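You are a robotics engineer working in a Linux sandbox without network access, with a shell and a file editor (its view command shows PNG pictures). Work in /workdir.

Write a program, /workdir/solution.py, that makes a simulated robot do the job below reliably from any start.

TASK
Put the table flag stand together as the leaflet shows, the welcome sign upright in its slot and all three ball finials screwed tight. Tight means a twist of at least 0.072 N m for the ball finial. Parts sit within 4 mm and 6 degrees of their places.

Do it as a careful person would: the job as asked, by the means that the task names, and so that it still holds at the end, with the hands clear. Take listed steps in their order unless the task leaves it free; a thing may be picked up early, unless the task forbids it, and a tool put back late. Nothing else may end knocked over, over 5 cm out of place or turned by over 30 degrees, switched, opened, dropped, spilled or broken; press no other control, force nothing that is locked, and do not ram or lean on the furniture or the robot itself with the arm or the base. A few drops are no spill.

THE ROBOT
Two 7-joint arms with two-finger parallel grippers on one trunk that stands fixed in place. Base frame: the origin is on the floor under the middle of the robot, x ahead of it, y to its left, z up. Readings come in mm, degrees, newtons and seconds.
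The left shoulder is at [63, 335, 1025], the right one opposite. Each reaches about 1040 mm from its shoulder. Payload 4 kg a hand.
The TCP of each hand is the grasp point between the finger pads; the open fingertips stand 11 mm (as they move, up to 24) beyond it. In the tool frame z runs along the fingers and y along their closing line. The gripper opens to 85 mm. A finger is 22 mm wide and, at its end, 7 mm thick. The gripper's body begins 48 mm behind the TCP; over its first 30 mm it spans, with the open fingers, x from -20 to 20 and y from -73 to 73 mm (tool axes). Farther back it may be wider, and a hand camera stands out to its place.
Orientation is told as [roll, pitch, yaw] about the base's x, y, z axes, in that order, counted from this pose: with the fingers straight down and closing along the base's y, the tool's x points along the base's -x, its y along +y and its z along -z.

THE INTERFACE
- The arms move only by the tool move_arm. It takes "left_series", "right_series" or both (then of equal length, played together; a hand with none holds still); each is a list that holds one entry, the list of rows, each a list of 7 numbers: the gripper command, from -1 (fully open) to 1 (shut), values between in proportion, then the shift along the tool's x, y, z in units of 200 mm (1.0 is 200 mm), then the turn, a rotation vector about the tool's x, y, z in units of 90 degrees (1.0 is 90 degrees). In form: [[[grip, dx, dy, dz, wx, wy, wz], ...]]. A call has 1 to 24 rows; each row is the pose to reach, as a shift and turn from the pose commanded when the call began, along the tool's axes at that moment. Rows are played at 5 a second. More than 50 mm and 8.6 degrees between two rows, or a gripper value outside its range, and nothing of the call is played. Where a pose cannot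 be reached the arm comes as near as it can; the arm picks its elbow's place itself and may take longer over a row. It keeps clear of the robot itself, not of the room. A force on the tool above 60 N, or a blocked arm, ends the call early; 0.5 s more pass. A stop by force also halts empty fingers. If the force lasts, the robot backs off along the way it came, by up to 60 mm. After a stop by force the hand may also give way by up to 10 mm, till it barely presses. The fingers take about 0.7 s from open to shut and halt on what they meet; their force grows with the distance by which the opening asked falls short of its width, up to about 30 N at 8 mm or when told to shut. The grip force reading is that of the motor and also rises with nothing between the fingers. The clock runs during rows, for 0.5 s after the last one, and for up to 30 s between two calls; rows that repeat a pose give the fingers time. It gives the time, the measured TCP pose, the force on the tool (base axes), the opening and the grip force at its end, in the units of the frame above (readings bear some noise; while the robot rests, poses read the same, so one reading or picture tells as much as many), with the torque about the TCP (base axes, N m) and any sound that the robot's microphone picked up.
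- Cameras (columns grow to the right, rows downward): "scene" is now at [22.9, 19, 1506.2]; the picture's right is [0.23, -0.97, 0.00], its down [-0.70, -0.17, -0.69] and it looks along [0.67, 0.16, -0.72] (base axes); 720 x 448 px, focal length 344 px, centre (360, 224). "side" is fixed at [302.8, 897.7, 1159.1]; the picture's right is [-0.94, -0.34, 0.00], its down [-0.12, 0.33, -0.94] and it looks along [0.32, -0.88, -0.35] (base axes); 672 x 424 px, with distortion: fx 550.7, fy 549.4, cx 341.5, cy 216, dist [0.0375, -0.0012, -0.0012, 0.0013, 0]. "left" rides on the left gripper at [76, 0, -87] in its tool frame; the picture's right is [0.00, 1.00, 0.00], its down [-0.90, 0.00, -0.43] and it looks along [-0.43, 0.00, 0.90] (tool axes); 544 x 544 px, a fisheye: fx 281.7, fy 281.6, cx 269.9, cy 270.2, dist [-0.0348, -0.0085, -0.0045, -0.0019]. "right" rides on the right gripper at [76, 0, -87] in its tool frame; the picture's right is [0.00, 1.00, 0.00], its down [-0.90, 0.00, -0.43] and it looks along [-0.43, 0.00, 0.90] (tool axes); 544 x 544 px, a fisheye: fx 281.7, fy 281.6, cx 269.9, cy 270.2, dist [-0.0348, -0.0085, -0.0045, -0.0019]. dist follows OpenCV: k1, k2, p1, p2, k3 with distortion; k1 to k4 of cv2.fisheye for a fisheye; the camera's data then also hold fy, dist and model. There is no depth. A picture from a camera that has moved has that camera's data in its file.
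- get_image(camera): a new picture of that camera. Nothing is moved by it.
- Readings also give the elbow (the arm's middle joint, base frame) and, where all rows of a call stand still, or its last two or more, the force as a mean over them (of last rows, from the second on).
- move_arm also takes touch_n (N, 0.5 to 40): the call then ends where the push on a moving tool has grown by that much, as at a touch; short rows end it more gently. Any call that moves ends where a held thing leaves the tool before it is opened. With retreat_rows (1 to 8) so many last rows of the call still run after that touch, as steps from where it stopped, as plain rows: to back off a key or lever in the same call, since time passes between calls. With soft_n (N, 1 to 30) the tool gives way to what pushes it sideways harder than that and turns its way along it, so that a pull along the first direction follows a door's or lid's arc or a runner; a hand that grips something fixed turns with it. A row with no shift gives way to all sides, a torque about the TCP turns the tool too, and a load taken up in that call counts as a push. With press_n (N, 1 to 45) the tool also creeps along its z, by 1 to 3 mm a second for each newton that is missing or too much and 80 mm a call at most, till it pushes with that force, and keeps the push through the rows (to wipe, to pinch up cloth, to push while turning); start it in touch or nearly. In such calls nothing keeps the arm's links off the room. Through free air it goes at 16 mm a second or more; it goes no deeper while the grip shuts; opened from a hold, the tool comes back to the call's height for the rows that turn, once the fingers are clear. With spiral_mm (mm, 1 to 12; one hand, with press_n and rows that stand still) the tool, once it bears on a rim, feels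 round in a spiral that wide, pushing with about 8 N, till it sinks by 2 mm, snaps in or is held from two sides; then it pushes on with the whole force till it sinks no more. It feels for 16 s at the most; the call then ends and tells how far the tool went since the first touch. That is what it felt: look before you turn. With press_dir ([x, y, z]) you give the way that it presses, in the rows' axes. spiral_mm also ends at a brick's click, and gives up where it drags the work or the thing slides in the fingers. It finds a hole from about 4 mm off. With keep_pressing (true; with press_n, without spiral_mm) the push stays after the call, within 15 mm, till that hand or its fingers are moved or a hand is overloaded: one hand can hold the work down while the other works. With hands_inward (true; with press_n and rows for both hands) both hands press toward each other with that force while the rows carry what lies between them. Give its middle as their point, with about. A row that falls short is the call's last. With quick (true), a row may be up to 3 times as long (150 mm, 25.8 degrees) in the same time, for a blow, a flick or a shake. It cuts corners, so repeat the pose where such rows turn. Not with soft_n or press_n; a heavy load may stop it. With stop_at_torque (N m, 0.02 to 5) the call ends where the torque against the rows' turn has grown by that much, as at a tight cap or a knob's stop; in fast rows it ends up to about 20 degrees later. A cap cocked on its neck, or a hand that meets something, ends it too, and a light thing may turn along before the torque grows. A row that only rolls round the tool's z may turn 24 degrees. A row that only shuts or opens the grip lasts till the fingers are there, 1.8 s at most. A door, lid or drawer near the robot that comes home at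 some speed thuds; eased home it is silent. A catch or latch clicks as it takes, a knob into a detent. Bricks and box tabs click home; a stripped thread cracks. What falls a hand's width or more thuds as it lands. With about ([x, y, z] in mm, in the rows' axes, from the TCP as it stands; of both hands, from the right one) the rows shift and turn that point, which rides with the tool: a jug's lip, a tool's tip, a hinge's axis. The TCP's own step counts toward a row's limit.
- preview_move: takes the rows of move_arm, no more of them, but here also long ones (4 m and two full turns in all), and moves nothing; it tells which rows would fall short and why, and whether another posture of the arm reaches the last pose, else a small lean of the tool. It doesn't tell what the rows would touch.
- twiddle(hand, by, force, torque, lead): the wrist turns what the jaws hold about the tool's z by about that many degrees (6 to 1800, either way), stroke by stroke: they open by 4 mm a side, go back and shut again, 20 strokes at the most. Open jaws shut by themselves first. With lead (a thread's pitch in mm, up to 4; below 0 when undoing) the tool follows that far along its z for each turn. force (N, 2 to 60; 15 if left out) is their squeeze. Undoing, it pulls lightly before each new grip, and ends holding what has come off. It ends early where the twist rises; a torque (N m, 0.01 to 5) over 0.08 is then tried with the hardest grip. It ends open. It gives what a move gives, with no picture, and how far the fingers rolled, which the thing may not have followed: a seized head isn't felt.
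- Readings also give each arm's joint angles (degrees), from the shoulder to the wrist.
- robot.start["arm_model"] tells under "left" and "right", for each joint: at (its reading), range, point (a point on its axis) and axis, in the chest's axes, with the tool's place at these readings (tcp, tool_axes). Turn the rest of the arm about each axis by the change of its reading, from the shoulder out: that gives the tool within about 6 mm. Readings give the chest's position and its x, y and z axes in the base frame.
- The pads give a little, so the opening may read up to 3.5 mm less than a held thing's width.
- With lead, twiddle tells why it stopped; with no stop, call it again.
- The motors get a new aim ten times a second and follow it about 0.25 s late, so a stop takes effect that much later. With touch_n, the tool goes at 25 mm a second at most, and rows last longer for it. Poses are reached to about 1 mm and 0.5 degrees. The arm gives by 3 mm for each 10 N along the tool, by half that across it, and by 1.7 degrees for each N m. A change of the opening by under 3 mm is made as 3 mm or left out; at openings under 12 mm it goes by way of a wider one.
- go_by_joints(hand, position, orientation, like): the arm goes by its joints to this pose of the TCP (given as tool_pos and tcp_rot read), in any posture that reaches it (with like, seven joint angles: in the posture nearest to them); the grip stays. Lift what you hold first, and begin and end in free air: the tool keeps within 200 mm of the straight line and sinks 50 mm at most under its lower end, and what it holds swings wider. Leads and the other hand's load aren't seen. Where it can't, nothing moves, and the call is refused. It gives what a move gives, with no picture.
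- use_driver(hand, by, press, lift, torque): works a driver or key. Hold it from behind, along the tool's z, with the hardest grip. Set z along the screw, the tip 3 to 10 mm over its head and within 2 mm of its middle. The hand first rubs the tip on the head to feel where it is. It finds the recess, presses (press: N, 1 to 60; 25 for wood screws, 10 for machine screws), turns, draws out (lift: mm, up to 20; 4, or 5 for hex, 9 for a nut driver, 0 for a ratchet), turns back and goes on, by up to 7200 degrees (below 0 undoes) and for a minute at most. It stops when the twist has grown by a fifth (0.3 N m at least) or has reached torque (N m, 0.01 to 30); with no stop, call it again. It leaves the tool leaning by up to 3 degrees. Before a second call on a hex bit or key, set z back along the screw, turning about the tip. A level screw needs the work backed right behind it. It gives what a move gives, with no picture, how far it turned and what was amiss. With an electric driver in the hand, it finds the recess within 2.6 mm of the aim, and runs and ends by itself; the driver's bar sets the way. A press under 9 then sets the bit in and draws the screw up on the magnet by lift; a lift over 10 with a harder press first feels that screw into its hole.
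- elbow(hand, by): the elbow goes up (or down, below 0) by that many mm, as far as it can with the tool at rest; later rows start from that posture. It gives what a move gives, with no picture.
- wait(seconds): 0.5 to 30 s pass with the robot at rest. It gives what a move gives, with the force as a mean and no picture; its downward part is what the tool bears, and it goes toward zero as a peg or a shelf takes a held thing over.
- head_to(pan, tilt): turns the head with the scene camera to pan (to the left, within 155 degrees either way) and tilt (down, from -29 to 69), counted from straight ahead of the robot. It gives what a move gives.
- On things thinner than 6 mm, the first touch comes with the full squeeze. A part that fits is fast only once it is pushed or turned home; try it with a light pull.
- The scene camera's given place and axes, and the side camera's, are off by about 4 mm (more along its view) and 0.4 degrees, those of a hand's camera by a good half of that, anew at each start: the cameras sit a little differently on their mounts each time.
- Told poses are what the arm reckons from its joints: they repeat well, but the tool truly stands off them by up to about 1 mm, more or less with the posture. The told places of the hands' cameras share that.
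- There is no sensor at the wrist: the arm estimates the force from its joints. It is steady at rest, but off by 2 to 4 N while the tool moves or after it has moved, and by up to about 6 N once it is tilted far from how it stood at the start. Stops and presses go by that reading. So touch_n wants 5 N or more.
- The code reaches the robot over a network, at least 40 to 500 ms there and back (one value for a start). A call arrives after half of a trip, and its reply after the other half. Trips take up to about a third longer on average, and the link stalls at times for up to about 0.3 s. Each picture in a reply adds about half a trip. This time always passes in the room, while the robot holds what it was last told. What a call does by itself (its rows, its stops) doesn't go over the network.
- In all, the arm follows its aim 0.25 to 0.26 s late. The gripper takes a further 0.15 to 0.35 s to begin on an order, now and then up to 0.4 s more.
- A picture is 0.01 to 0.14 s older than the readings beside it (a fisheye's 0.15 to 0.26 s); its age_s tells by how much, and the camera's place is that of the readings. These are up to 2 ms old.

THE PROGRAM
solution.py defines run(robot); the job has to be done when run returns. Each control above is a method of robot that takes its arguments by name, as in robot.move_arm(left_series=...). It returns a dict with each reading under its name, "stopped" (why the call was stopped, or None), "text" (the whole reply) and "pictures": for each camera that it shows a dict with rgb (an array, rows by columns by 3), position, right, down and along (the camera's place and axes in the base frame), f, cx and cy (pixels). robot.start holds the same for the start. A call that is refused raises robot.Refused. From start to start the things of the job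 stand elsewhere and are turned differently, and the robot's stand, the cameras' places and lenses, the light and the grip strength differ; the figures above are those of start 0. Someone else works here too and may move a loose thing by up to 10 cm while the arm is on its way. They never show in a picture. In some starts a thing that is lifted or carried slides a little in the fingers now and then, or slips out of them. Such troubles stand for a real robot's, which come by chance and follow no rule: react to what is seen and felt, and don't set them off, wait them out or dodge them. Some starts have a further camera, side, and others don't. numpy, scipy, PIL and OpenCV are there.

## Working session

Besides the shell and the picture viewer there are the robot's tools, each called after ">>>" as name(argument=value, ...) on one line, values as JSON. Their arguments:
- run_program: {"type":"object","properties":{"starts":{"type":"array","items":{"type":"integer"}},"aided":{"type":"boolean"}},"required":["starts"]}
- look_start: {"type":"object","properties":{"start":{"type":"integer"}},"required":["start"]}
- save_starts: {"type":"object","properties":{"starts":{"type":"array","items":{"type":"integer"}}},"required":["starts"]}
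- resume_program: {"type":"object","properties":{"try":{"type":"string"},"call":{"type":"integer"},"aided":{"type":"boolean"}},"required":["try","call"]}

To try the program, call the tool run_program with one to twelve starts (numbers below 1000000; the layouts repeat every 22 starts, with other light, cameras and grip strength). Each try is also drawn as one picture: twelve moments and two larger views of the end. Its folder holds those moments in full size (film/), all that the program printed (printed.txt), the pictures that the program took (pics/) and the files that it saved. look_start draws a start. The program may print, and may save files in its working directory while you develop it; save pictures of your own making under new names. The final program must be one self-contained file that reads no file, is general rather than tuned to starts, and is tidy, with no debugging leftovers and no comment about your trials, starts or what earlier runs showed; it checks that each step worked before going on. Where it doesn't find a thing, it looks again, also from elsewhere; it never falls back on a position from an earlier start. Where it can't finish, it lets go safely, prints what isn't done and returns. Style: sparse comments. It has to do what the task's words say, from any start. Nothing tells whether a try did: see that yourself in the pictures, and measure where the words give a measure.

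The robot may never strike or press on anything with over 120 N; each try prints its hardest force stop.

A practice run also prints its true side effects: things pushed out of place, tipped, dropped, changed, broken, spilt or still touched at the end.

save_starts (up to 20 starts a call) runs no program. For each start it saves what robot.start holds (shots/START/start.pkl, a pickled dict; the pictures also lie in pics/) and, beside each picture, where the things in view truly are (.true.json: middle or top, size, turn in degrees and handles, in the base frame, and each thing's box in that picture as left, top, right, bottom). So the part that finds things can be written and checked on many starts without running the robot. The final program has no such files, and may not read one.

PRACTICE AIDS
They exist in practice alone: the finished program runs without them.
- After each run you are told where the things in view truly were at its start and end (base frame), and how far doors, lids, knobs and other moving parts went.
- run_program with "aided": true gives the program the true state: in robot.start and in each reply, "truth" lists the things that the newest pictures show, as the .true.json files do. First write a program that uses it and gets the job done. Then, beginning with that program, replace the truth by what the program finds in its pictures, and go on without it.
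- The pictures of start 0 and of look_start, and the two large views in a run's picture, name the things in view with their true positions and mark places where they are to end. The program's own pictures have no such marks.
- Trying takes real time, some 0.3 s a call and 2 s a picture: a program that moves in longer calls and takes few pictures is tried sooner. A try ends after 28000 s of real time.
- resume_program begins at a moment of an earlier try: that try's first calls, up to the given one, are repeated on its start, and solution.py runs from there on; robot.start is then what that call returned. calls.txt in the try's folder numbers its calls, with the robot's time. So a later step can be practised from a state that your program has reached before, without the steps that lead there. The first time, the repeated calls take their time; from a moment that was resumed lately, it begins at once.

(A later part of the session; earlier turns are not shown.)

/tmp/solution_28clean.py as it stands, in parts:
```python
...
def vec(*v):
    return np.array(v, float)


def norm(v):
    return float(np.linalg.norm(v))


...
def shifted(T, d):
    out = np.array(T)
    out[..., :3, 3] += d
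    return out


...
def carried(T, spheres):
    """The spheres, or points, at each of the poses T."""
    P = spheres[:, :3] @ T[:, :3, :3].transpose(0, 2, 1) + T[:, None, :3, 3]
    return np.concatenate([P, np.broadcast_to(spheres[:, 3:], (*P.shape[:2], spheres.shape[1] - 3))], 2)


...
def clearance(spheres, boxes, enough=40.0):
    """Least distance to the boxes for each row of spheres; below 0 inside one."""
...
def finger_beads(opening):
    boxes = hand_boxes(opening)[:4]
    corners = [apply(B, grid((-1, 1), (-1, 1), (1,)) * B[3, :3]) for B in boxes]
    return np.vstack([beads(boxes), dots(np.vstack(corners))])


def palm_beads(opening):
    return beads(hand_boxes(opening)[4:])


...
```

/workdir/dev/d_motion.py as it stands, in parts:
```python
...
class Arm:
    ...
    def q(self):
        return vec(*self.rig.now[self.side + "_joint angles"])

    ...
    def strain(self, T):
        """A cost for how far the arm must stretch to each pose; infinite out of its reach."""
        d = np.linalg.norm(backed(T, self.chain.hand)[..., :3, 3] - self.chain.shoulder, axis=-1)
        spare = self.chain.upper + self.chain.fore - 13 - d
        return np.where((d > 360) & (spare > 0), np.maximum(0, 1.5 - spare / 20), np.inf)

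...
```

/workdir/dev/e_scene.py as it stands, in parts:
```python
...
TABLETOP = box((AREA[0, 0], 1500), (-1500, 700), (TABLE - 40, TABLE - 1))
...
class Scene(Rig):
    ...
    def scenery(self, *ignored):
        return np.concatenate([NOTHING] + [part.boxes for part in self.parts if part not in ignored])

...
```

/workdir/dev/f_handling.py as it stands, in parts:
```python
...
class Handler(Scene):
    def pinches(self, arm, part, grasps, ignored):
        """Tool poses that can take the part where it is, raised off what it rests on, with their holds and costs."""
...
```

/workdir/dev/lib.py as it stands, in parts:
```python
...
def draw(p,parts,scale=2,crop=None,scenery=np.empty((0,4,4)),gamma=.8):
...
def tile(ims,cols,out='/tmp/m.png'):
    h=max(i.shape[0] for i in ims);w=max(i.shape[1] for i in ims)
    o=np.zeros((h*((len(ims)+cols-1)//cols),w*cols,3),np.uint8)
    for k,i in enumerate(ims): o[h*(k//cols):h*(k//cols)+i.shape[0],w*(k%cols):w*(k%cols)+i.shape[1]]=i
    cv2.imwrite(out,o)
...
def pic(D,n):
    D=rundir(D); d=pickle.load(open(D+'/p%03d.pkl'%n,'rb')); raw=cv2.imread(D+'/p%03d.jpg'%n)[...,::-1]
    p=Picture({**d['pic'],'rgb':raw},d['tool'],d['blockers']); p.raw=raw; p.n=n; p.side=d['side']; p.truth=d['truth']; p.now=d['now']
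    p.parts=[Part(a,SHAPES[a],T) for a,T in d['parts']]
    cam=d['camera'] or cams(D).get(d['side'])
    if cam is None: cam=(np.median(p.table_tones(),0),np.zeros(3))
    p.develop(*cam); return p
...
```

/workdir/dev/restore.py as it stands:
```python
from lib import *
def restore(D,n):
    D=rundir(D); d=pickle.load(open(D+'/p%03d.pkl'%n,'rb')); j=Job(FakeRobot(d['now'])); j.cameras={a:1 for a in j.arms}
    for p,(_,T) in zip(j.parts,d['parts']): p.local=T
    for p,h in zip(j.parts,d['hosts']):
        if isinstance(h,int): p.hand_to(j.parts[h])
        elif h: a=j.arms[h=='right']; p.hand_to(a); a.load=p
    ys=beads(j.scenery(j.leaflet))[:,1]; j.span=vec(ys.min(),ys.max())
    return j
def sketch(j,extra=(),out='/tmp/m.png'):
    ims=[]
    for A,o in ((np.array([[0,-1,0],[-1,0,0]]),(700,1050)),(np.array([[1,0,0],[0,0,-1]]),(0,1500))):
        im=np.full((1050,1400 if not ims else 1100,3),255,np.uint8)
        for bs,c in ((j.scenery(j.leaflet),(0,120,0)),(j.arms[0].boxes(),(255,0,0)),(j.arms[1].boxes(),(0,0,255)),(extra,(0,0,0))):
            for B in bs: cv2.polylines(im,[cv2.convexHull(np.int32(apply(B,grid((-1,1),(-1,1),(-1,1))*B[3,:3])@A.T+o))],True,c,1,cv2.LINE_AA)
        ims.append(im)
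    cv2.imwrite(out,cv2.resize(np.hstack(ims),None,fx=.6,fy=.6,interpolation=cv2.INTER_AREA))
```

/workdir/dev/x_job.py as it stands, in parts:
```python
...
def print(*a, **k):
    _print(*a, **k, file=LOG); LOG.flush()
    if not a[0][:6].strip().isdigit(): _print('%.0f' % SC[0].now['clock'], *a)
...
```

>>> run_program(starts=[54,55,57,58,59,60,61,62,63,64,66,73], aided=true)

```text
start 54: the program ran to its end; ended at 2521 s after 1141 calls; force stops 0; side effects: none; picture: runs/031_start54/film.png
truly, at the start (base frame, mm): flag stand base middle [737.0, 129.0, 755.0], turned 90.0 degrees; short mast middle [596.0, 306.0, 816.0], turned 13.0 degrees; pink flag middle [783.0, -214.0, 767.0], turned 42.0 degrees; tall mast middle [732.0, 338.0, 833.0], turned 13.0 degrees; red flag middle [644.0, -167.0, 781.0], turned 34.0 degrees; short mast middle [664.0, 322.0, 816.0], turned 13.0 degrees; white flag middle [639.0, 194.0, 767.0], turned 8.0 degrees; welcome sign middle [637.0, 5.0, 766.0], turned -92.0 degrees; ball finial middle [593.0, 111.0, 749.0], turned 166.0 degrees; ball finial middle [816.0, 184.0, 749.0], turned -20.0 degrees; ball finial middle [779.0, -31.0, 749.0], turned 178.0 degrees; mast holder middle [664.0, 322.0, 754.0], turned -77.0 degrees; flag holder middle [662.0, -152.0, 761.0], turned -95.0 degrees; sign holder middle [637.0, 5.0, 748.0], turned -92.0 degrees
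truly, at the end (base frame, mm): flag stand base middle [736.0, 129.0, 755.0], turned 90.0 degrees; short mast middle [722.0, 39.0, 818.0], turned 99.0 degrees; pink flag middle [722.0, 74.0, 851.0], turned 90.0 degrees; tall mast middle [722.0, 130.0, 835.0], turned 16.0 degrees; red flag middle [722.0, 164.0, 886.0], turned 90.0 degrees; short mast middle [722.0, 219.0, 818.0], turned 40.0 degrees; white flag middle [722.0, 254.0, 851.0], turned 90.0 degrees; welcome sign middle [761.0, 129.0, 766.0], turned -90.0 degrees; ball finial middle [722.0, 130.0, 929.0], turned 70.0 degrees; ball finial middle [722.0, 219.0, 894.0], turned -127.0 degrees; ball finial middle [722.0, 39.0, 894.0], turned -171.0 degrees; mast holder middle [664.0, 322.0, 754.0], turned -77.0 degrees
2126 Could not screw a finial tight: the right arm finds no way there
2521 The flag stand is together.
2521 cpu 194 pictures 244

start 55: the program ran to its end; ended at 2841 s after 1205 calls; force stops 0; side effects: none; picture: runs/031_start55/film.png
truly, at the start (base frame, mm): flag stand base middle [749.0, 96.0, 755.0], turned -85.0 degrees; short mast middle [620.0, 369.0, 816.0], turned -11.0 degrees; pink flag middle [693.0, -205.0, 767.0], turned -36.0 degrees; tall mast middle [757.0, 343.0, 833.0], turned -11.0 degrees; red flag middle [528.0, -35.0, 767.0], turned -178.0 degrees; short mast middle [688.0, 356.0, 816.0], turned -11.0 degrees; white flag middle [777.0, -139.0, 744.0], turned 15.0 degrees; welcome sign middle [614.0, 57.0, 766.0], turned -106.0 degrees; ball finial middle [575.0, 166.0, 749.0], turned -9.0 degrees; ball finial middle [773.0, 256.0, 749.0], turned -7.0 degrees; ball finial middle [631.0, 164.0, 749.0], turned 167.0 degrees; sign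 holder middle [614.0, 57.0, 748.0], turned -106.0 degrees; mast holder middle [688.0, 356.0, 754.0], turned -101.0 degrees; flag holder middle [627.0, -98.0, 761.0], turned -92.0 degrees
truly, at the end (base frame, mm): flag stand base middle [749.0, 97.0, 755.0], turned -85.0 degrees; short mast middle [755.0, 188.0, 818.0], turned -50.0 degrees; pink flag middle [759.0, 153.0, 851.0], turned -84.0 degrees; tall mast middle [763.0, 98.0, 835.0], turned -127.0 degrees; red flag middle [766.0, 63.0, 886.0], turned -85.0 degrees; short mast middle [771.0, 9.0, 818.0], turned -142.0 degrees; white flag middle [774.0, -26.0, 851.0], turned -86.0 degrees; welcome sign middle [726.0, 94.0, 766.0], turned 95.0 degrees; ball finial middle [755.0, 188.0, 894.0], turned 115.0 degrees; ball finial middle [763.0, 98.0, 929.0], turned 112.0 degrees; ball finial middle [771.0, 9.0, 894.0], turned 58.0 degrees; mast holder middle [688.0, 356.0, 754.0], turned -101.0 degrees
639 Could not set a mast: stopped (left hand): the held thing left the tool; the commanded pose is now the measured one
818 Could not set a mast: there is no grasp for the tall mast
845 Could not set a mast: there is no grasp for the tall mast
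2841 The flag stand is together.
2841 cpu 192 pictures 265

start 57: the program ran to its end; ended at 2351 s after 1168 calls; force stops 0; side effects: none; picture: runs/031_start57/film.png
truly, at the start (base frame, mm): flag stand base middle [738.0, 30.0, 755.0], turned 107.0 degrees; short mast middle [607.0, 224.0, 816.0], turned 1.0 degrees; pink flag middle [775.0, -249.0, 767.0], turned -93.0 degrees; tall mast middle [747.0, 226.0, 833.0], turned 1.0 degrees; red flag middle [540.0, -258.0, 767.0], turned -84.0 degrees; short mast middle [677.0, 225.0, 816.0], turned 1.0 degrees; white flag middle [529.0, -100.0, 767.0], turned -39.0 degrees; welcome sign middle [591.0, 33.0, 766.0], turned -77.0 degrees; ball finial middle [525.0, 171.0, 749.0], turned 35.0 degrees; ball finial middle [670.0, -132.0, 749.0], turned 15.0 degrees; ball finial middle [528.0, -25.0, 749.0], turned 48.0 degrees; flag holder middle [649.0, -242.0, 761.0], turned -87.0 degrees
truly, at the end (base frame, mm): flag stand base middle [737.0, 30.0, 755.0], turned 107.0 degrees; short mast middle [697.0, 112.0, 818.0], turned 41.0 degrees; pink flag middle [738.0, -27.0, 851.0], turned 107.0 degrees; tall mast middle [723.0, 26.0, 835.0], turned 61.0 degrees; red flag middle [713.0, 60.0, 886.0], turned 106.0 degrees; short mast middle [748.0, -60.0, 818.0], turned -5.0 degrees; white flag middle [687.0, 146.0, 851.0], turned 107.0 degrees; welcome sign middle [760.0, 37.0, 766.0], turned -73.0 degrees; ball finial middle [723.0, 26.0, 929.0], turned -139.0 degrees; ball finial middle [697.0, 112.0, 894.0], turned -118.0 degrees; ball finial middle [748.0, -60.0, 894.0], turned -159.0 degrees; flag holder middle [649.0, -242.0, 761.0], turned -87.0 degrees; mast holder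 middle [677.0, 224.0, 754.0], turned -90.0 degrees
236 Could not put the sign in its slot: the welcome sign can't be placed as it is held
260 Could not put the sign in its slot: the welcome sign can't be placed as it is held
274 Could not put the sign in its slot: the welcome sign can't be placed as it is held
430 Could not put the sign in its slot: the welcome sign has moved
2351 The flag stand is together.
2351 cpu 209 pictures 255

start 58: the program ran to its end; ended at 2232 s after 1027 calls; force stops 0; side effects: none; picture: runs/031_start58/film.png
truly, at the start (base frame, mm): flag stand base middle [708.0, 44.0, 755.0], turned -91.0 degrees; short mast middle [594.0, 278.0, 816.0], turned -6.0 degrees; pink flag middle [570.0, -130.0, 767.0], turned -58.0 degrees; tall mast middle [733.0, 263.0, 833.0], turned -6.0 degrees; red flag middle [604.0, -211.0, 781.0], turned 168.0 degrees; short mast middle [664.0, 270.0, 816.0], turned -6.0 degrees; white flag middle [788.0, -187.0, 781.0], turned -29.0 degrees; welcome sign middle [593.0, 60.0, 766.0], turned -92.0 degrees; ball finial middle [619.0, 158.0, 749.0], turned 127.0 degrees; ball finial middle [782.0, 29.0, 749.0], turned -67.0 degrees; ball finial middle [573.0, 166.0, 749.0], turned 106.0 degrees; flag holder middle [701.0, -176.0, 761.0], turned -89.0 degrees; sign holder middle [593.0, 60.0, 748.0], turned -92.0 degrees; mast holder middle [664.0, 270.0, 754.0], turned -96.0 degrees
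truly, at the end (base frame, mm): flag stand base middle [708.0, 44.0, 755.0], turned -91.0 degrees; short mast middle [722.0, -46.0, 818.0], turned 177.0 degrees; pink flag middle [723.0, 99.0, 851.0], turned -91.0 degrees; tall mast middle [723.0, 44.0, 835.0], turned -15.0 degrees; red flag middle [722.0, 9.0, 886.0], turned -91.0 degrees; short mast middle [723.0, 134.0, 818.0], turned -94.0 degrees; white flag middle [721.0, -81.0, 851.0], turned -91.0 degrees; welcome sign middle [684.0, 44.0, 766.0], turned -90.0 degrees; ball finial middle [723.0, 134.0, 894.0], turned 118.0 degrees; ball finial middle [722.0, -46.0, 894.0], turned 51.0 degrees; ball finial middle [723.0, 44.0, 929.0], turned 129.0 degrees; mast holder middle [664.0, 270.0, 754.0], turned -96.0 degrees
2232 The flag stand is together.
2232 cpu 197 pictures 223

start 59: the program ran to its end; ended at 1289 s after 638 calls; force stops 0; side effects: none; picture: runs/031_start59/film.png
truly, at the start (base frame, mm): flag stand base middle [745.0, 138.0, 755.0], turned -84.0 degrees; short mast middle [670.0, 412.0, 816.0], turned 1.0 degrees; pink flag middle [776.0, -30.0, 753.0], turned 140.0 degrees; tall mast middle [810.0, 414.0, 833.0], turned 1.0 degrees; red flag middle [570.0, -20.0, 744.0], turned -148.0 degrees; short mast middle [740.0, 413.0, 816.0], turned 1.0 degrees; white flag middle [748.0, -177.0, 744.0], turned -22.0 degrees; welcome sign middle [605.0, 111.0, 766.0], turned -58.0 degrees; ball finial middle [589.0, 354.0, 749.0], turned 16.0 degrees; ball finial middle [539.0, 291.0, 749.0], turned -123.0 degrees; ball finial middle [508.0, 17.0, 749.0], turned 74.0 degrees; flag holder middle [659.0, -93.0, 761.0], turned -76.0 degrees; sign holder middle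 [605.0, 111.0, 748.0], turned -58.0 degrees
truly, at the end (base frame, mm): flag stand base middle [745.0, 138.0, 755.0], turned -84.0 degrees; short mast middle [750.0, 229.0, 818.0], turned 12.0 degrees; pink flag middle [723.0, -14.0, 752.0], turned 162.0 degrees; tall mast middle [759.0, 140.0, 835.0], turned -60.0 degrees; red flag middle [786.0, 116.0, 886.0], turned -41.0 degrees; short mast middle [768.0, 50.0, 818.0], turned -55.0 degrees; white flag middle [788.0, 20.0, 851.0], turned -55.0 degrees; welcome sign middle [720.0, 136.0, 766.0], turned -84.0 degrees; ball finial middle [589.0, 354.0, 749.0], turned 16.0 degrees; ball finial middle [539.0, 291.0, 749.0], turned -123.0 degrees; ball finial middle [508.0, 17.0, 749.0], turned 74.0 degrees; sign holder middle [605.0, 111.0, 748.0], turned -58.0 degrees; flag holder middle [659.0, -93.0, 761.0], turned -76.0 degrees; leaflet middle [934.0, 106.0, 873.0], turned -94.0 degrees; mast holder middle [740.0, 413.0, 754.0], turned -89.0 degrees
163 Could not bring the pink flag forward: the fingers closed to 58 mm
231 Could not bring the pink flag forward: the fingers closed to 59 mm
311 Could not bring the pink flag forward: the fingers closed to 58 mm
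568 Could not bring the pink flag forward: stopped (left hand): the held thing left the tool; the commanded pose is now the measured one
1062 Could not put the pink flag on: there is no grasp for the pink flag
1112 Could not put the pink flag on: there is no grasp for the pink flag
1263 Could not put the pink flag on: there is no grasp for the pink flag
1288 stopped early
1288 cpu 114 pictures 140

start 60: the program ran to its end; ended at 2725 s after 1079 calls; force stops 0; side effects: none; picture: runs/031_start60/film.png
truly, at the start (base frame, mm): flag stand base middle [707.0, 31.0, 755.0], turned -89.0 degrees; short mast middle [564.0, 261.0, 816.0], turned -14.0 degrees; pink flag middle [799.0, -126.0, 767.0], turned 98.0 degrees; tall mast middle [700.0, 227.0, 833.0], turned -14.0 degrees; red flag middle [513.0, 64.0, 767.0], turned 100.0 degrees; short mast middle [632.0, 244.0, 816.0], turned -14.0 degrees; white flag middle [578.0, -119.0, 751.0], turned -134.0 degrees; welcome sign middle [615.0, 4.0, 766.0], turned -91.0 degrees; ball finial middle [620.0, 137.0, 749.0], turned -68.0 degrees; ball finial middle [786.0, -11.0, 749.0], turned 165.0 degrees; ball finial middle [539.0, -48.0, 749.0], turned -161.0 degrees; mast holder middle [632.0, 244.0, 754.0], turned -104.0 degrees; flag holder middle [630.0, -235.0, 761.0], turned -112.0 degrees; sign holder middle [615.0, 4.0, 748.0], turned -91.0 degrees
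truly, at the end (base frame, mm): flag stand base middle [707.0, 31.0, 755.0], turned -89.0 degrees; short mast middle [723.0, -60.0, 818.0], turned -135.0 degrees; pink flag middle [721.0, 86.0, 851.0], turned -89.0 degrees; tall mast middle [722.0, 31.0, 835.0], turned -116.0 degrees; red flag middle [723.0, -4.0, 886.0], turned -89.0 degrees; short mast middle [721.0, 121.0, 818.0], turned -6.0 degrees; white flag middle [723.0, -95.0, 851.0], turned -90.0 degrees; welcome sign middle [683.0, 30.0, 766.0], turned -89.0 degrees; ball finial middle [723.0, -60.0, 894.0], turned 55.0 degrees; ball finial middle [722.0, 31.0, 929.0], turned 39.0 degrees; ball finial middle [721.0, 121.0, 894.0], turned 139.0 degrees; mast holder middle [632.0, 244.0, 754.0], turned -104.0 degrees; flag holder middle [630.0, -235.0, 761.0], turned -112.0 degrees
2725 The flag stand is together.
2725 cpu 181 pictures 232

start 61: the program ran to its end; ended at 2377 s after 1055 calls; force stops 0; side effects: none; picture: runs/031_start61/film.png
truly, at the start (base frame, mm): flag stand base middle [720.0, 113.0, 755.0], turned -85.0 degrees; short mast middle [605.0, 308.0, 816.0], turned 32.0 degrees; pink flag middle [559.0, 111.0, 767.0], turned 34.0 degrees; tall mast middle [724.0, 383.0, 833.0], turned 32.0 degrees; red flag middle [695.0, -224.0, 744.0], turned -118.0 degrees; short mast middle [665.0, 345.0, 816.0], turned 32.0 degrees; white flag middle [754.0, -145.0, 781.0], turned 31.0 degrees; welcome sign middle [635.0, 92.0, 766.0], turned -92.0 degrees; ball finial middle [523.0, 221.0, 749.0], turned 88.0 degrees; ball finial middle [804.0, 136.0, 749.0], turned 15.0 degrees; ball finial middle [810.0, 30.0, 749.0], turned -153.0 degrees; flag holder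 middle [675.0, -119.0, 761.0], turned -96.0 degrees; mast holder middle [665.0, 345.0, 754.0], turned -58.0 degrees; sign holder middle [635.0, 92.0, 748.0], turned -92.0 degrees
truly, at the end (base frame, mm): flag stand base middle [720.0, 114.0, 755.0], turned -85.0 degrees; short mast middle [726.0, 205.0, 818.0], turned -68.0 degrees; pink flag middle [729.0, 170.0, 851.0], turned -84.0 degrees; tall mast middle [735.0, 115.0, 835.0], turned 58.0 degrees; red flag middle [738.0, 80.0, 886.0], turned -84.0 degrees; short mast middle [744.0, 26.0, 818.0], turned -47.0 degrees; white flag middle [747.0, -9.0, 851.0], turned -84.0 degrees; welcome sign middle [696.0, 111.0, 766.0], turned -84.0 degrees; ball finial middle [735.0, 115.0, 929.0], turned 156.0 degrees; ball finial middle [744.0, 26.0, 894.0], turned 86.0 degrees; ball finial middle [726.0, 205.0, 894.0], turned 92.0 degrees; mast holder middle [665.0, 345.0, 754.0], turned -58.0 degrees
429 Could not set a mast: the short mast has moved
2377 The flag stand is together.
2377 cpu 158 pictures 224

start 62: the program ran to its end; ended at 2347 s after 1053 calls; force stops 0; side effects: none; picture: runs/031_start62/film.png
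truly, at the start (base frame, mm): flag stand base middle [747.0, 163.0, 755.0], turned -91.0 degrees; short mast middle [563.0, 365.0, 816.0], turned 1.0 degrees; pink flag middle [660.0, -94.0, 781.0], turned 54.0 degrees; tall mast middle [703.0, 367.0, 833.0], turned 1.0 degrees; red flag middle [526.0, -1.0, 767.0], turned 66.0 degrees; short mast middle [633.0, 366.0, 816.0], turned 1.0 degrees; white flag middle [815.0, -56.0, 744.0], turned -80.0 degrees; welcome sign middle [649.0, 242.0, 766.0], turned -70.0 degrees; ball finial middle [651.0, 103.0, 749.0], turned -156.0 degrees; ball finial middle [635.0, 454.0, 749.0], turned -124.0 degrees; ball finial middle [578.0, 131.0, 749.0], turned 86.0 degrees; flag holder middle [684.0, -94.0, 761.0], turned -72.0 degrees; sign holder middle [649.0, 242.0, 748.0], turned -70.0 degrees; mast holder middle [633.0, 366.0, 754.0], turned -89.0 degrees
truly, at the end (base frame, mm): flag stand base middle [750.0, 121.0, 755.0], turned -91.0 degrees; short mast middle [766.0, 211.0, 818.0], turned -85.0 degrees; pink flag middle [766.0, 176.0, 851.0], turned -91.0 degrees; tall mast middle [765.0, 120.0, 835.0], turned -100.0 degrees; red flag middle [765.0, 85.0, 886.0], turned -91.0 degrees; short mast middle [764.0, 31.0, 818.0], turned -99.0 degrees; white flag middle [764.0, -4.0, 851.0], turned -91.0 degrees; welcome sign middle [726.0, 121.0, 766.0], turned -91.0 degrees; ball finial middle [765.0, 120.0, 929.0], turned 99.0 degrees; ball finial middle [764.0, 31.0, 894.0], turned 63.0 degrees; ball finial middle [766.0, 211.0, 894.0], turned 82.0 degrees; mast holder middle [633.0, 366.0, 754.0], turned -89.0 degrees; sign holder middle [649.0, 242.0, 748.0], turned -70.0 degrees
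167 Could not bring the white flag forward: something is in the fingers' way
231 Could not draw the base nearer: the left arm fell short
2347 The flag stand is together.
2347 cpu 177 pictures 225

start 63: the program ran to its end; ended at 2216 s after 1042 calls; force stops 0; side effects: none; picture: runs/031_start63/film.png
truly, at the start (base frame, mm): flag stand base middle [728.0, 206.0, 755.0], turned 99.0 degrees; short mast middle [649.0, 484.0, 816.0], turned -14.0 degrees; pink flag middle [524.0, 86.0, 767.0], turned -81.0 degrees; tall mast middle [785.0, 451.0, 833.0], turned -14.0 degrees; red flag middle [789.0, -4.0, 751.0], turned -168.0 degrees; short mast middle [717.0, 468.0, 816.0], turned -14.0 degrees; white flag middle [692.0, -94.0, 767.0], turned 12.0 degrees; welcome sign middle [604.0, 218.0, 766.0], turned -64.0 degrees; ball finial middle [623.0, 378.0, 749.0], turned 146.0 degrees; ball finial middle [677.0, 375.0, 749.0], turned -152.0 degrees; ball finial middle [553.0, 327.0, 749.0], turned -130.0 degrees; flag holder middle [656.0, -8.0, 761.0], turned -90.0 degrees; sign holder middle [604.0, 218.0, 748.0], turned -64.0 degrees
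truly, at the end (base frame, mm): flag stand base middle [728.0, 207.0, 755.0], turned 99.0 degrees; short mast middle [700.0, 293.0, 818.0], turned -11.0 degrees; pink flag middle [721.0, 150.0, 851.0], turned 99.0 degrees; tall mast middle [714.0, 204.0, 835.0], turned 61.0 degrees; red flag middle [708.0, 239.0, 886.0], turned 99.0 degrees; short mast middle [727.0, 115.0, 818.0], turned -42.0 degrees; white flag middle [695.0, 327.0, 851.0], turned 99.0 degrees; welcome sign middle [753.0, 210.0, 766.0], turned -81.0 degrees; ball finial middle [700.0, 293.0, 894.0], turned 154.0 degrees; ball finial middle [727.0, 116.0, 894.0], turned -154.0 degrees; ball finial middle [714.0, 204.0, 929.0], turned -149.0 degrees; mast holder middle [717.0, 468.0, 754.0], turned -104.0 degrees; sign holder middle [604.0, 218.0, 748.0], turned -64.0 degrees
2216 The flag stand is together.
2216 cpu 233 pictures 216

start 64: the program ran to its end; ended at 2949 s after 1285 calls; force stops 0; side effects: none; picture: runs/031_start64/film.png
truly, at the start (base frame, mm): flag stand base middle [719.0, 47.0, 755.0], turned -96.0 degrees; short mast middle [583.0, 290.0, 816.0], turned 6.0 degrees; pink flag middle [508.0, 114.0, 767.0], turned 81.0 degrees; tall mast middle [722.0, 304.0, 833.0], turned 6.0 degrees; red flag middle [684.0, -242.0, 767.0], turned -17.0 degrees; short mast middle [652.0, 297.0, 816.0], turned 6.0 degrees; white flag middle [628.0, 170.0, 767.0], turned 71.0 degrees; welcome sign middle [602.0, 19.0, 766.0], turned -98.0 degrees; ball finial middle [582.0, -81.0, 749.0], turned -30.0 degrees; ball finial middle [743.0, 215.0, 749.0], turned -178.0 degrees; ball finial middle [564.0, 218.0, 749.0], turned -93.0 degrees; flag holder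 middle [655.0, -162.0, 761.0], turned -90.0 degrees; sign holder middle [602.0, 19.0, 748.0], turned -98.0 degrees; mast holder middle [652.0, 297.0, 754.0], turned -84.0 degrees
truly, at the end (base frame, mm): flag stand base middle [717.0, 47.0, 755.0], turned -95.0 degrees; short mast middle [723.0, -44.0, 818.0], turned -8.0 degrees; pink flag middle [736.0, 101.0, 851.0], turned -95.0 degrees; tall mast middle [731.0, 46.0, 835.0], turned -55.0 degrees; red flag middle [728.0, 12.0, 886.0], turned -95.0 degrees; short mast middle [738.0, 135.0, 818.0], turned 59.0 degrees; white flag middle [721.0, -78.0, 851.0], turned -95.0 degrees; welcome sign middle [692.0, 49.0, 766.0], turned -94.0 degrees; ball finial middle [723.0, -44.0, 894.0], turned 48.0 degrees; ball finial middle [738.0, 135.0, 894.0], turned 29.0 degrees; ball finial middle [731.0, 46.0, 929.0], turned 98.0 degrees; mast holder middle [652.0, 297.0, 754.0], turned -84.0 degrees
1829 Could not put a finial on: the ball finial doesn't go in
2522 Could not screw a finial tight: the right arm finds no way there
2948 The flag stand is together.
2948 cpu 222 pictures 285

start 66: the program ran to its end; ended at 2179 s after 972 calls; force stops 0; side effects: none; picture: runs/031_start66/film.png
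truly, at the start (base frame, mm): flag stand base middle [752.0, 181.0, 755.0], turned -94.0 degrees; short mast middle [585.0, 360.0, 816.0], turned 0.0 degrees; pink flag middle [557.0, 260.0, 767.0], turned 175.0 degrees; tall mast middle [725.0, 360.0, 833.0], turned 0.0 degrees; red flag middle [637.0, -78.0, 755.0], turned 66.0 degrees; short mast middle [655.0, 360.0, 816.0], turned 0.0 degrees; white flag middle [782.0, 5.0, 767.0], turned -96.0 degrees; welcome sign middle [628.0, 130.0, 766.0], turned -122.0 degrees; ball finial middle [532.0, 214.0, 749.0], turned -94.0 degrees; ball finial middle [636.0, 435.0, 749.0], turned -5.0 degrees; ball finial middle [544.0, 155.0, 749.0], turned -127.0 degrees; mast holder middle [655.0, 360.0, 754.0], turned -90.0 degrees; flag holder middle [694.0, -45.0, 761.0], turned -96.0 degrees; sign holder middle [628.0, 130.0, 748.0], turned -122.0 degrees
truly, at the end (base frame, mm): flag stand base middle [752.0, 182.0, 755.0], turned -94.0 degrees; short mast middle [760.0, 91.0, 818.0], turned -23.0 degrees; pink flag middle [770.0, 236.0, 851.0], turned -94.0 degrees; tall mast middle [766.0, 181.0, 835.0], turned -42.0 degrees; red flag middle [764.0, 146.0, 886.0], turned -94.0 degrees; short mast middle [773.0, 270.0, 818.0], turned -117.0 degrees; white flag middle [757.0, 56.0, 851.0], turned -94.0 degrees; welcome sign middle [727.0, 184.0, 766.0], turned -94.0 degrees; ball finial middle [773.0, 270.0, 894.0], turned 95.0 degrees; ball finial middle [766.0, 181.0, 929.0], turned 81.0 degrees; ball finial middle [760.0, 91.0, 894.0], turned 105.0 degrees; mast holder middle [655.0, 360.0, 754.0], turned -90.0 degrees
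2179 The flag stand is together.
2179 cpu 155 pictures 218

start 73: the program ran to its end; ended at 2136 s after 1065 calls; force stops 0; side effects: none; picture: runs/031_start73/film.png
truly, at the start (base frame, mm): flag stand base middle [712.0, 164.0, 755.0], turned -95.0 degrees; short mast middle [672.0, 410.0, 816.0], turned 0.0 degrees; pink flag middle [803.0, 28.0, 767.0], turned -73.0 degrees; tall mast middle [812.0, 411.0, 833.0], turned 0.0 degrees; red flag middle [642.0, -217.0, 767.0], turned -60.0 degrees; short mast middle [742.0, 411.0, 816.0], turned 0.0 degrees; white flag middle [561.0, 7.0, 767.0], turned -6.0 degrees; welcome sign middle [592.0, 196.0, 766.0], turned -87.0 degrees; ball finial middle [625.0, 312.0, 749.0], turned 105.0 degrees; ball finial middle [536.0, 170.0, 749.0], turned -175.0 degrees; ball finial middle [551.0, 306.0, 749.0], turned -10.0 degrees; flag holder middle [735.0, -127.0, 761.0], turned -92.0 degrees; sign holder middle [592.0, 196.0, 748.0], turned -87.0 degrees; mast holder middle [742.0, 411.0, 754.0], turned -90.0 degrees
truly, at the end (base frame, mm): flag stand base middle [713.0, 165.0, 755.0], turned -95.0 degrees; short mast middle [736.0, 253.0, 818.0], turned -18.0 degrees; pink flag middle [732.0, 218.0, 851.0], turned -95.0 degrees; tall mast middle [727.0, 163.0, 835.0], turned -23.0 degrees; red flag middle [724.0, 129.0, 886.0], turned -95.0 degrees; short mast middle [719.0, 73.0, 818.0], turned -118.0 degrees; white flag middle [716.0, 39.0, 851.0], turned -95.0 degrees; welcome sign middle [688.0, 166.0, 766.0], turned 85.0 degrees; ball finial middle [727.0, 163.0, 929.0], turned 91.0 degrees; ball finial middle [719.0, 73.0, 894.0], turned 90.0 degrees; ball finial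 middle [736.0, 253.0, 894.0], turned 136.0 degrees; sign holder middle [593.0, 196.0, 748.0], turned -87.0 degrees; mast holder middle [742.0, 411.0, 754.0], turned -90.0 degrees
2136 The flag stand is together.
2136 cpu 182 pictures 235
```

```bash
cd /workdir/dev; export OMP_NUM_THREADS=1; grep -v "^ *[0-9]* *!" ../runs/031_start59/log.txt | head -48 | cut -c1-190; cat show.py | head -30
```

```text
     0 review 
     0 survey 
    86  survey []
   114 examine base True p14 [745.2 138.4 754.3] err [ 0.2  0.4 -0.7] yaw -84/-84 tilt 0/0
   114 STEP ['bring the pink flag forward'] cpu 13
   137 examine pink flag True p16 [775.8 -30.2 752.4] err [-0.2 -0.2 -0.6] yaw 140/140 tilt 90/90
   137 set_aside pink flag
   137 pick pink flag left w55 slew 15 lean 20 [782.7 -37.5 767.6]
Could not bring the pink flag forward: the fingers closed to 58 mm
   168 review 
   178 examine base True p19 [745.3 138.3 754.8] err [ 0.3  0.3 -0.2] yaw -84/-84 tilt 0/0
   178 STEP ['bring the pink flag forward'] cpu 19
   209 examine pink flag True p21 [776.1 -32.1 752.7] err [ 0.1  0.9 -0.3] yaw 143/143 tilt 90/90
   209 presence short mast 0.49 [20, 21]
   209 set_aside pink flag
   209 pick pink flag left w55 slew 15 lean 30 [781.6 -38.4 768.5]
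Could not bring the pink flag forward: the fingers closed to 59 mm
   236 review 
   259 examine base True p24 [745.  138.3 754.9] err [ 0.   0.3 -0.1] yaw -84/-84 tilt 0/0
   259 STEP ['bring the pink flag forward'] cpu 25
   287 examine pink flag True p26 [775.6 -33.8 752.7] err [-0.4  0.2 -0.3] yaw 142/142 tilt 92/91
   287 set_aside pink flag
   287 pick pink flag left w55 slew 15 lean 21 [782.8 -40.3 766.1]
Could not bring the pink flag forward: the fingers closed to 58 mm
   315 survey 
   398  survey []
   398 review 
   429 examine base True p41 [744.7 138.4 754.7] err [-0.3  0.4 -0.3] yaw -84/-84 tilt 0/0
   429 STEP ['put the sign in its slot'] cpu 42
   454 examine welcome sign True p43 [604.7 111.  766.7] err [-0.3 -0.   0.7] yaw 122/-58 tilt 0/0
   454 pick welcome sign left w4 slew 0 lean 15 [602.1 114.9 796.1]
   470  close_in left open 4.0 off [ 0.9 -0.8 -0.1] F [-1.2, -0.3, 1.3] | f4 p44 welcom 36/86 d[0.6 1.  0. ] err [0.3 0.9 0.7] yaw 122/-58 tilt 0/0
   473  fit_load f5 p45 welcom 68/79 d[ 0.7 -0.3 -0.3] err [-0.2  0.3 -0.1] yaw 122/-58 tilt 2/0
   476  carry True lean 13
   497  fit_load f6 p46,47,48 base 282/438 326/404 274/373 d[ 0.3 -0.3 -0.2] err [ 0.   0.1 -0.2] yaw -84/-84 tilt 0/0; welcom 48/66 62/81 66/99 d[ 0.4  0.1 -0.4] err [0.4 0.1 0. ] yaw 96/-8
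   499  carry False lean 15
   502  fit_load f7 p49,50 base 277/431 273/377 d[ 0.1  0.  -0.3] err [ 0.1  0.1 -0.3] yaw -84/-84 tilt 0/0; welcom 49/67 81/100 d[ 0.2 -0.1 -0.2] err [ 0.6 -0.2 -0.9] yaw 96/-84 tilt 1/1
   508  fit_load f8 p51,52 base 288/458 271/408 d[-0.4  0.  -0.2] err [-0.2  0.2 -0.2] yaw -84/-84 tilt 0/0; welcom 28/36 45/53 d[-0.2 -0.1 -0. ] err [ 0.6  0.1 -0.2] yaw 96/-84 tilt 0/1
   508  offset [0.4 0.  0.4]
   516  offset [ 0.3 -0.2  0.2]
   516  confirm f9 p53,54 base 318/509 295/447 d[ 0.4 -0.4 -0.4] err [ 0.3 -0.1 -0.4] yaw -84/-84 tilt 0/0; welcom 40/53 54/65 d[ 0.2 -0.3 -0.6] err [ 0.5 -0.5 -0.6] yaw 96/-84 tilt 0/0
   516 STEP ['bring the pink flag forward'] cpu 47
   541 examine pink flag True p56 [776.1 -36.3 753.3] err [ 0.1 -0.3  0.3] yaw 146/146 tilt 91/91
   541 presence short mast 0.47 [55, 56]
   541 set_aside pink flag
   541 pick pink flag left w55 slew 0 lean 21 [784.2 -41.5 771.2]
   562  close_in left open 54.8 off [-1.1  0.  -0.5] F [-0.4, -2.1, -0.3] | f10 p57 pink f 150/189 d[ 0.5  0.5 -0.1] err [0.5 0.2 0.2] yaw 146/146 tilt 91/91
   565  fit_load f11 p58 pink f 123/179 d[-0.8 -0.2 -1.1] err [ 0.3  0.2 -0.4] yaw 145/146 tilt 92/92
from lib import *
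# show.py run half fN fN pN ...
D=sys.argv[1]; h=int(sys.argv[2]); ims=[]; size=int(os.environ.get('S',380))
for a in sys.argv[3:]:
    if a[0]=='f':
        f=load_fit(D,int(a[1:])); settle(f['parts'],f['pictures'],f['scenery']); q=f['parts'][-1]; c=q.T[:3,3]*.6+.4*q.middle
        ims+=[draw(p,f['parts'],size/2/h,(c,h),f['scenery']) for p in f['pictures']]
    else:
        p=pic(D,int(a[1:])); ims.append(draw(p,[q for q in p.parts if q.local is not None and 'holder' not in q.name] if a[0]=='p' else [],size/544))
tile(ims,int(os.environ.get('C',4)))
```

```bash
cd /workdir/dev; export OMP_NUM_THREADS=1; grep -v "^ *[0-9]* *!" ../runs/031_start59/log.txt | sed -n '49,200p' | grep -i "pink\|could\|lose" | cut -c1-170; cat > z.py <<'EOF'
from lib import *
# z.py run partname half pN...
D,name,h=sys.argv[1:4]; h=int(h); ims=[]; size=int(os.environ.get('S',440))
for a in sys.argv[4:]:
    p=pic(D,int(a)); name,_,k=sys.argv[2].partition(':'); q=[q for q in p.parts if name in q.name][int(k or 0)]
    ts=[t for t in p.truth if t['name']==q.name]
    c=q.middle if q.local is not None else vec(*ts[0]['centre'])
    im=draw(p,[x for x in p.parts if x.local is not None and norm(x.middle-c)<200 and x.name!='leaflet'] if not os.environ.get('RAW') else [],size/2/h,(c,h)); cv2.putText(im,a,(4,18),0,.6,(0,0,255),2); ims.append(im)
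tile(ims,int(os.environ.get('C',3)))
EOF
python z.py 031_start59 pink 110 15 16 17 57 58 59
```

```text
Could not bring the pink flag forward: stopped (left hand): the held thing left the tool; the commanded pose is now the measured one
   568 lose pink flag
   627  close_in left open 11.5 off [ 0.1 -0.1 -0. ] F [1.8, -1.9, -0.9] | f13 p63 short  87/113 d[ 0.2 -1.1  0. ] err [ 0.1 -0.2 -0.2] yaw 92/1 tilt 0/0
   710  close_in left open 12.0 off [0.1 0.3 0.2] F [2.1, 0.2, 2.4] | f19 p75 short  82/108 d[-0.1  0.7 -0. ] err [ 0.2 -0.4 -1. ] yaw 21/1 tilt 0/0
   806  close_in left open 12.0 off [-0.1  0.2 -0.3] F [1.9, 1.4, 1.0] | f25 p87 tall m 92/114 d[0.2 0.9 0.1] err [ 0.4 -0.1  0.4] yaw 52/1 tilt 0/0
   849 STEP ['put the white flag on', 'put the pink flag on', 'put the red flag on'] cpu 71
   893  close_in right open 54.8 off [0.3 0.2 0.3] F [-0.6, -2.0, -1.0] | f30 p97 white  137/169 d[ 0.2  0.1 -0.1] err [ 0.6 -1.2  0.3] yaw -22/-22 tilt 90/90
   935 STEP ['put the pink flag on', 'put the red flag on'] cpu 75
  1062 examine pink flag True p118 [723.5 -14.5 753.2] err [ 0.5 -0.5  1.2] yaw 162/162 tilt 102/102
  1062 set_aside pink flag
Could not put the pink flag on: there is no grasp for the pink flag
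  1087 STEP ['put the pink flag on', 'put the red flag on'] cpu 92
  1112 examine pink flag True p122 [721.9 -14.3 752.6] err [-1.1 -0.3  0.6] yaw 162/162 tilt 102/102
  1112 set_aside pink flag
Could not put the pink flag on: there is no grasp for the pink flag
  1134 STEP ['put the pink flag on', 'put the red flag on'] cpu 99
  1178  close_in left open 54.8 off [-0.2 -0.2 -0. ] F [-2.5, -1.7, 0.2] | f43 p127 red fl 98/139 d[-0.9 -0.3 -0.1] err [-1.2 -0.2 -0.4] yaw -148/-148 tilt 90/90
  1230 STEP ['put the pink flag on'] cpu 106
  1263 examine pink flag True p138 [722.4 -14.7 752. ] err [-0.6 -0.7  0. ] yaw 163/162 tilt 103/102
  1263 set_aside pink flag
Could not put the pink flag on: there is no grasp for the pink flag
  1288 STEP ['put the pink flag on'] cpu 114
```

View /tmp/m.png

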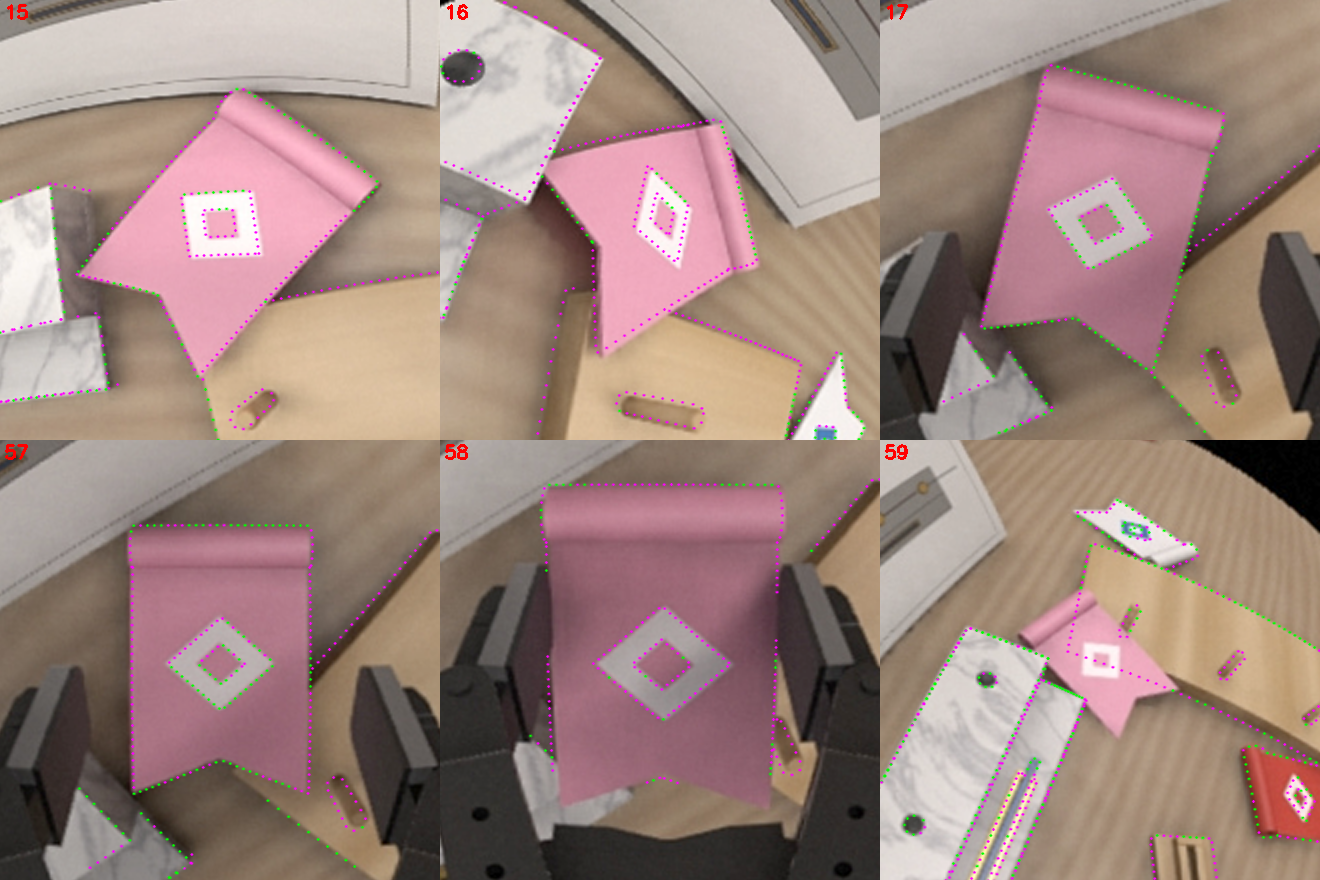

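```bash
cd /workdir/dev; export OMP_NUM_THREADS=1; python z.py 031_start59 pink 130 121 122 137; cat > t_tmp2.py <<'EOF'
from restore import *
j=restore('031_start59',138); f=j.flags[0]; print(f.T)
boxes=j.scenery(f)
for a in j.arms:
  for g in f.shape.grasps:
    T,h,c=j.pinches(a,f,g,())
    if len(T): print('OK',a.side,g.width,g.slew,len(T),c[:3],h[0][:3,3],h[0][:3,2],T[0][:3,2])
    if g.slew: continue
    T=f.T@g.T; k=np.isfinite(a.strain(shifted(T,3*Z)))&(T[:,2,2]<.05); T=T[k]
    fi=clearance(carried(T,finger_beads(g.opening)),[TABLETOP,*boxes],5); pa=clearance(carried(T,palm_beads(g.opening)),[TABLETOP,*boxes],16)
    o=np.argsort(-np.minimum(fi,pa-4))[:3]
    print(a.side,g.width,k.sum(),[(float(round(fi[i],1)),float(round(pa[i],1)),g.T[k][i][:3,3].round(),g.T[k][i][:3,2].round(2)) for i in o])
EOF
python t_tmp2.py; grep -n "56[5-9] " ../runs/031_start59/log.txt | cut -c1-200;  grep " 56[3-9]\.[0-9] s" ../runs/031_start59/calls.txt
```

```text
[[ -0.95  -0.06   0.32 755.28]
 [  0.3    0.24   0.92 -24.87]
 [ -0.13   0.97  -0.21 757.34]
 [  0.     0.     0.     1.  ]]
left 1.6 42 [(-13.1, -30.2, array([ 34.,   0., -28.]), array([-0.71,  0.  ,  0.71])), (-9.6, -30.8, array([ 79.,   0., -26.]), array([-0.87,  0.  ,  0.5 ])), (-9.6, -30.8, array([ 79.,   0., -26.]), array([-0.87,  0.  ,  0.5 ]))]
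left 55 48 [(-4.9, 3.8, array([32., 12.,  0.]), array([-0., -1., -0.])), (-4.9, 7.7, array([28., 12.,  0.]), array([-0.17, -0.98, -0.  ])), (-4.9, 4.7, array([28., 12.,  0.]), array([-0.17, -0.98, -0.  ]))]
left 14 0 []
right 1.6 66 [(-13.4, -25.6, array([ 19.,   0., -32.]), array([0.26, 0.  , 0.97])), (-13.4, -25.6, array([ 19.,   0., -32.]), array([0.26, 0.  , 0.97])), (-12.9, -26.6, array([ 26.,   0., -32.]), array([0.26, 0.  , 0.97]))]
right 55 36 [(-5.7, 9.0, array([34., 12.,  0.]), array([-0.17, -0.98, -0.  ])), (-5.7, 8.2, array([34., 12.,  0.]), array([-0.17, -0.98, -0.  ])), (-6.0, 8.9, array([30., 12.,  0.]), array([-0.34, -0.94, -0.  ]))]
right 14 2 [(3.8, 16.0, array([ -7.,  24., -27.]), array([ 0.22, -0.84,  0.5 ])), (3.8, 16.0, array([ -7.,  24., -27.]), array([ 0.22, -0.84,  0.5 ]))]
49:   565  fit_load f11 p58 pink f 123/179 d[-0.8 -0.2 -1.1] err [ 0.3  0.2 -0.4] yaw 145/146 tilt 92/92
51:   568 lose pink flag
97:   849  confirm f29 p93,94 base 348/500 378/568 d[-0.  -0.1  0.2] err [ 1.  -0.3  0.2] yaw -84/-84 tilt 0/0; tall m 82/105 125/163 d[ 0.3 -0.   0.1] err [ 1.4 -0.8  0.1] tilt 0/0
264 564.2 s move_arm
265 565.4 s wait
266 565.6 s get_image
267 568.1 s go_by_joints
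268 569.4 s move_arm
```

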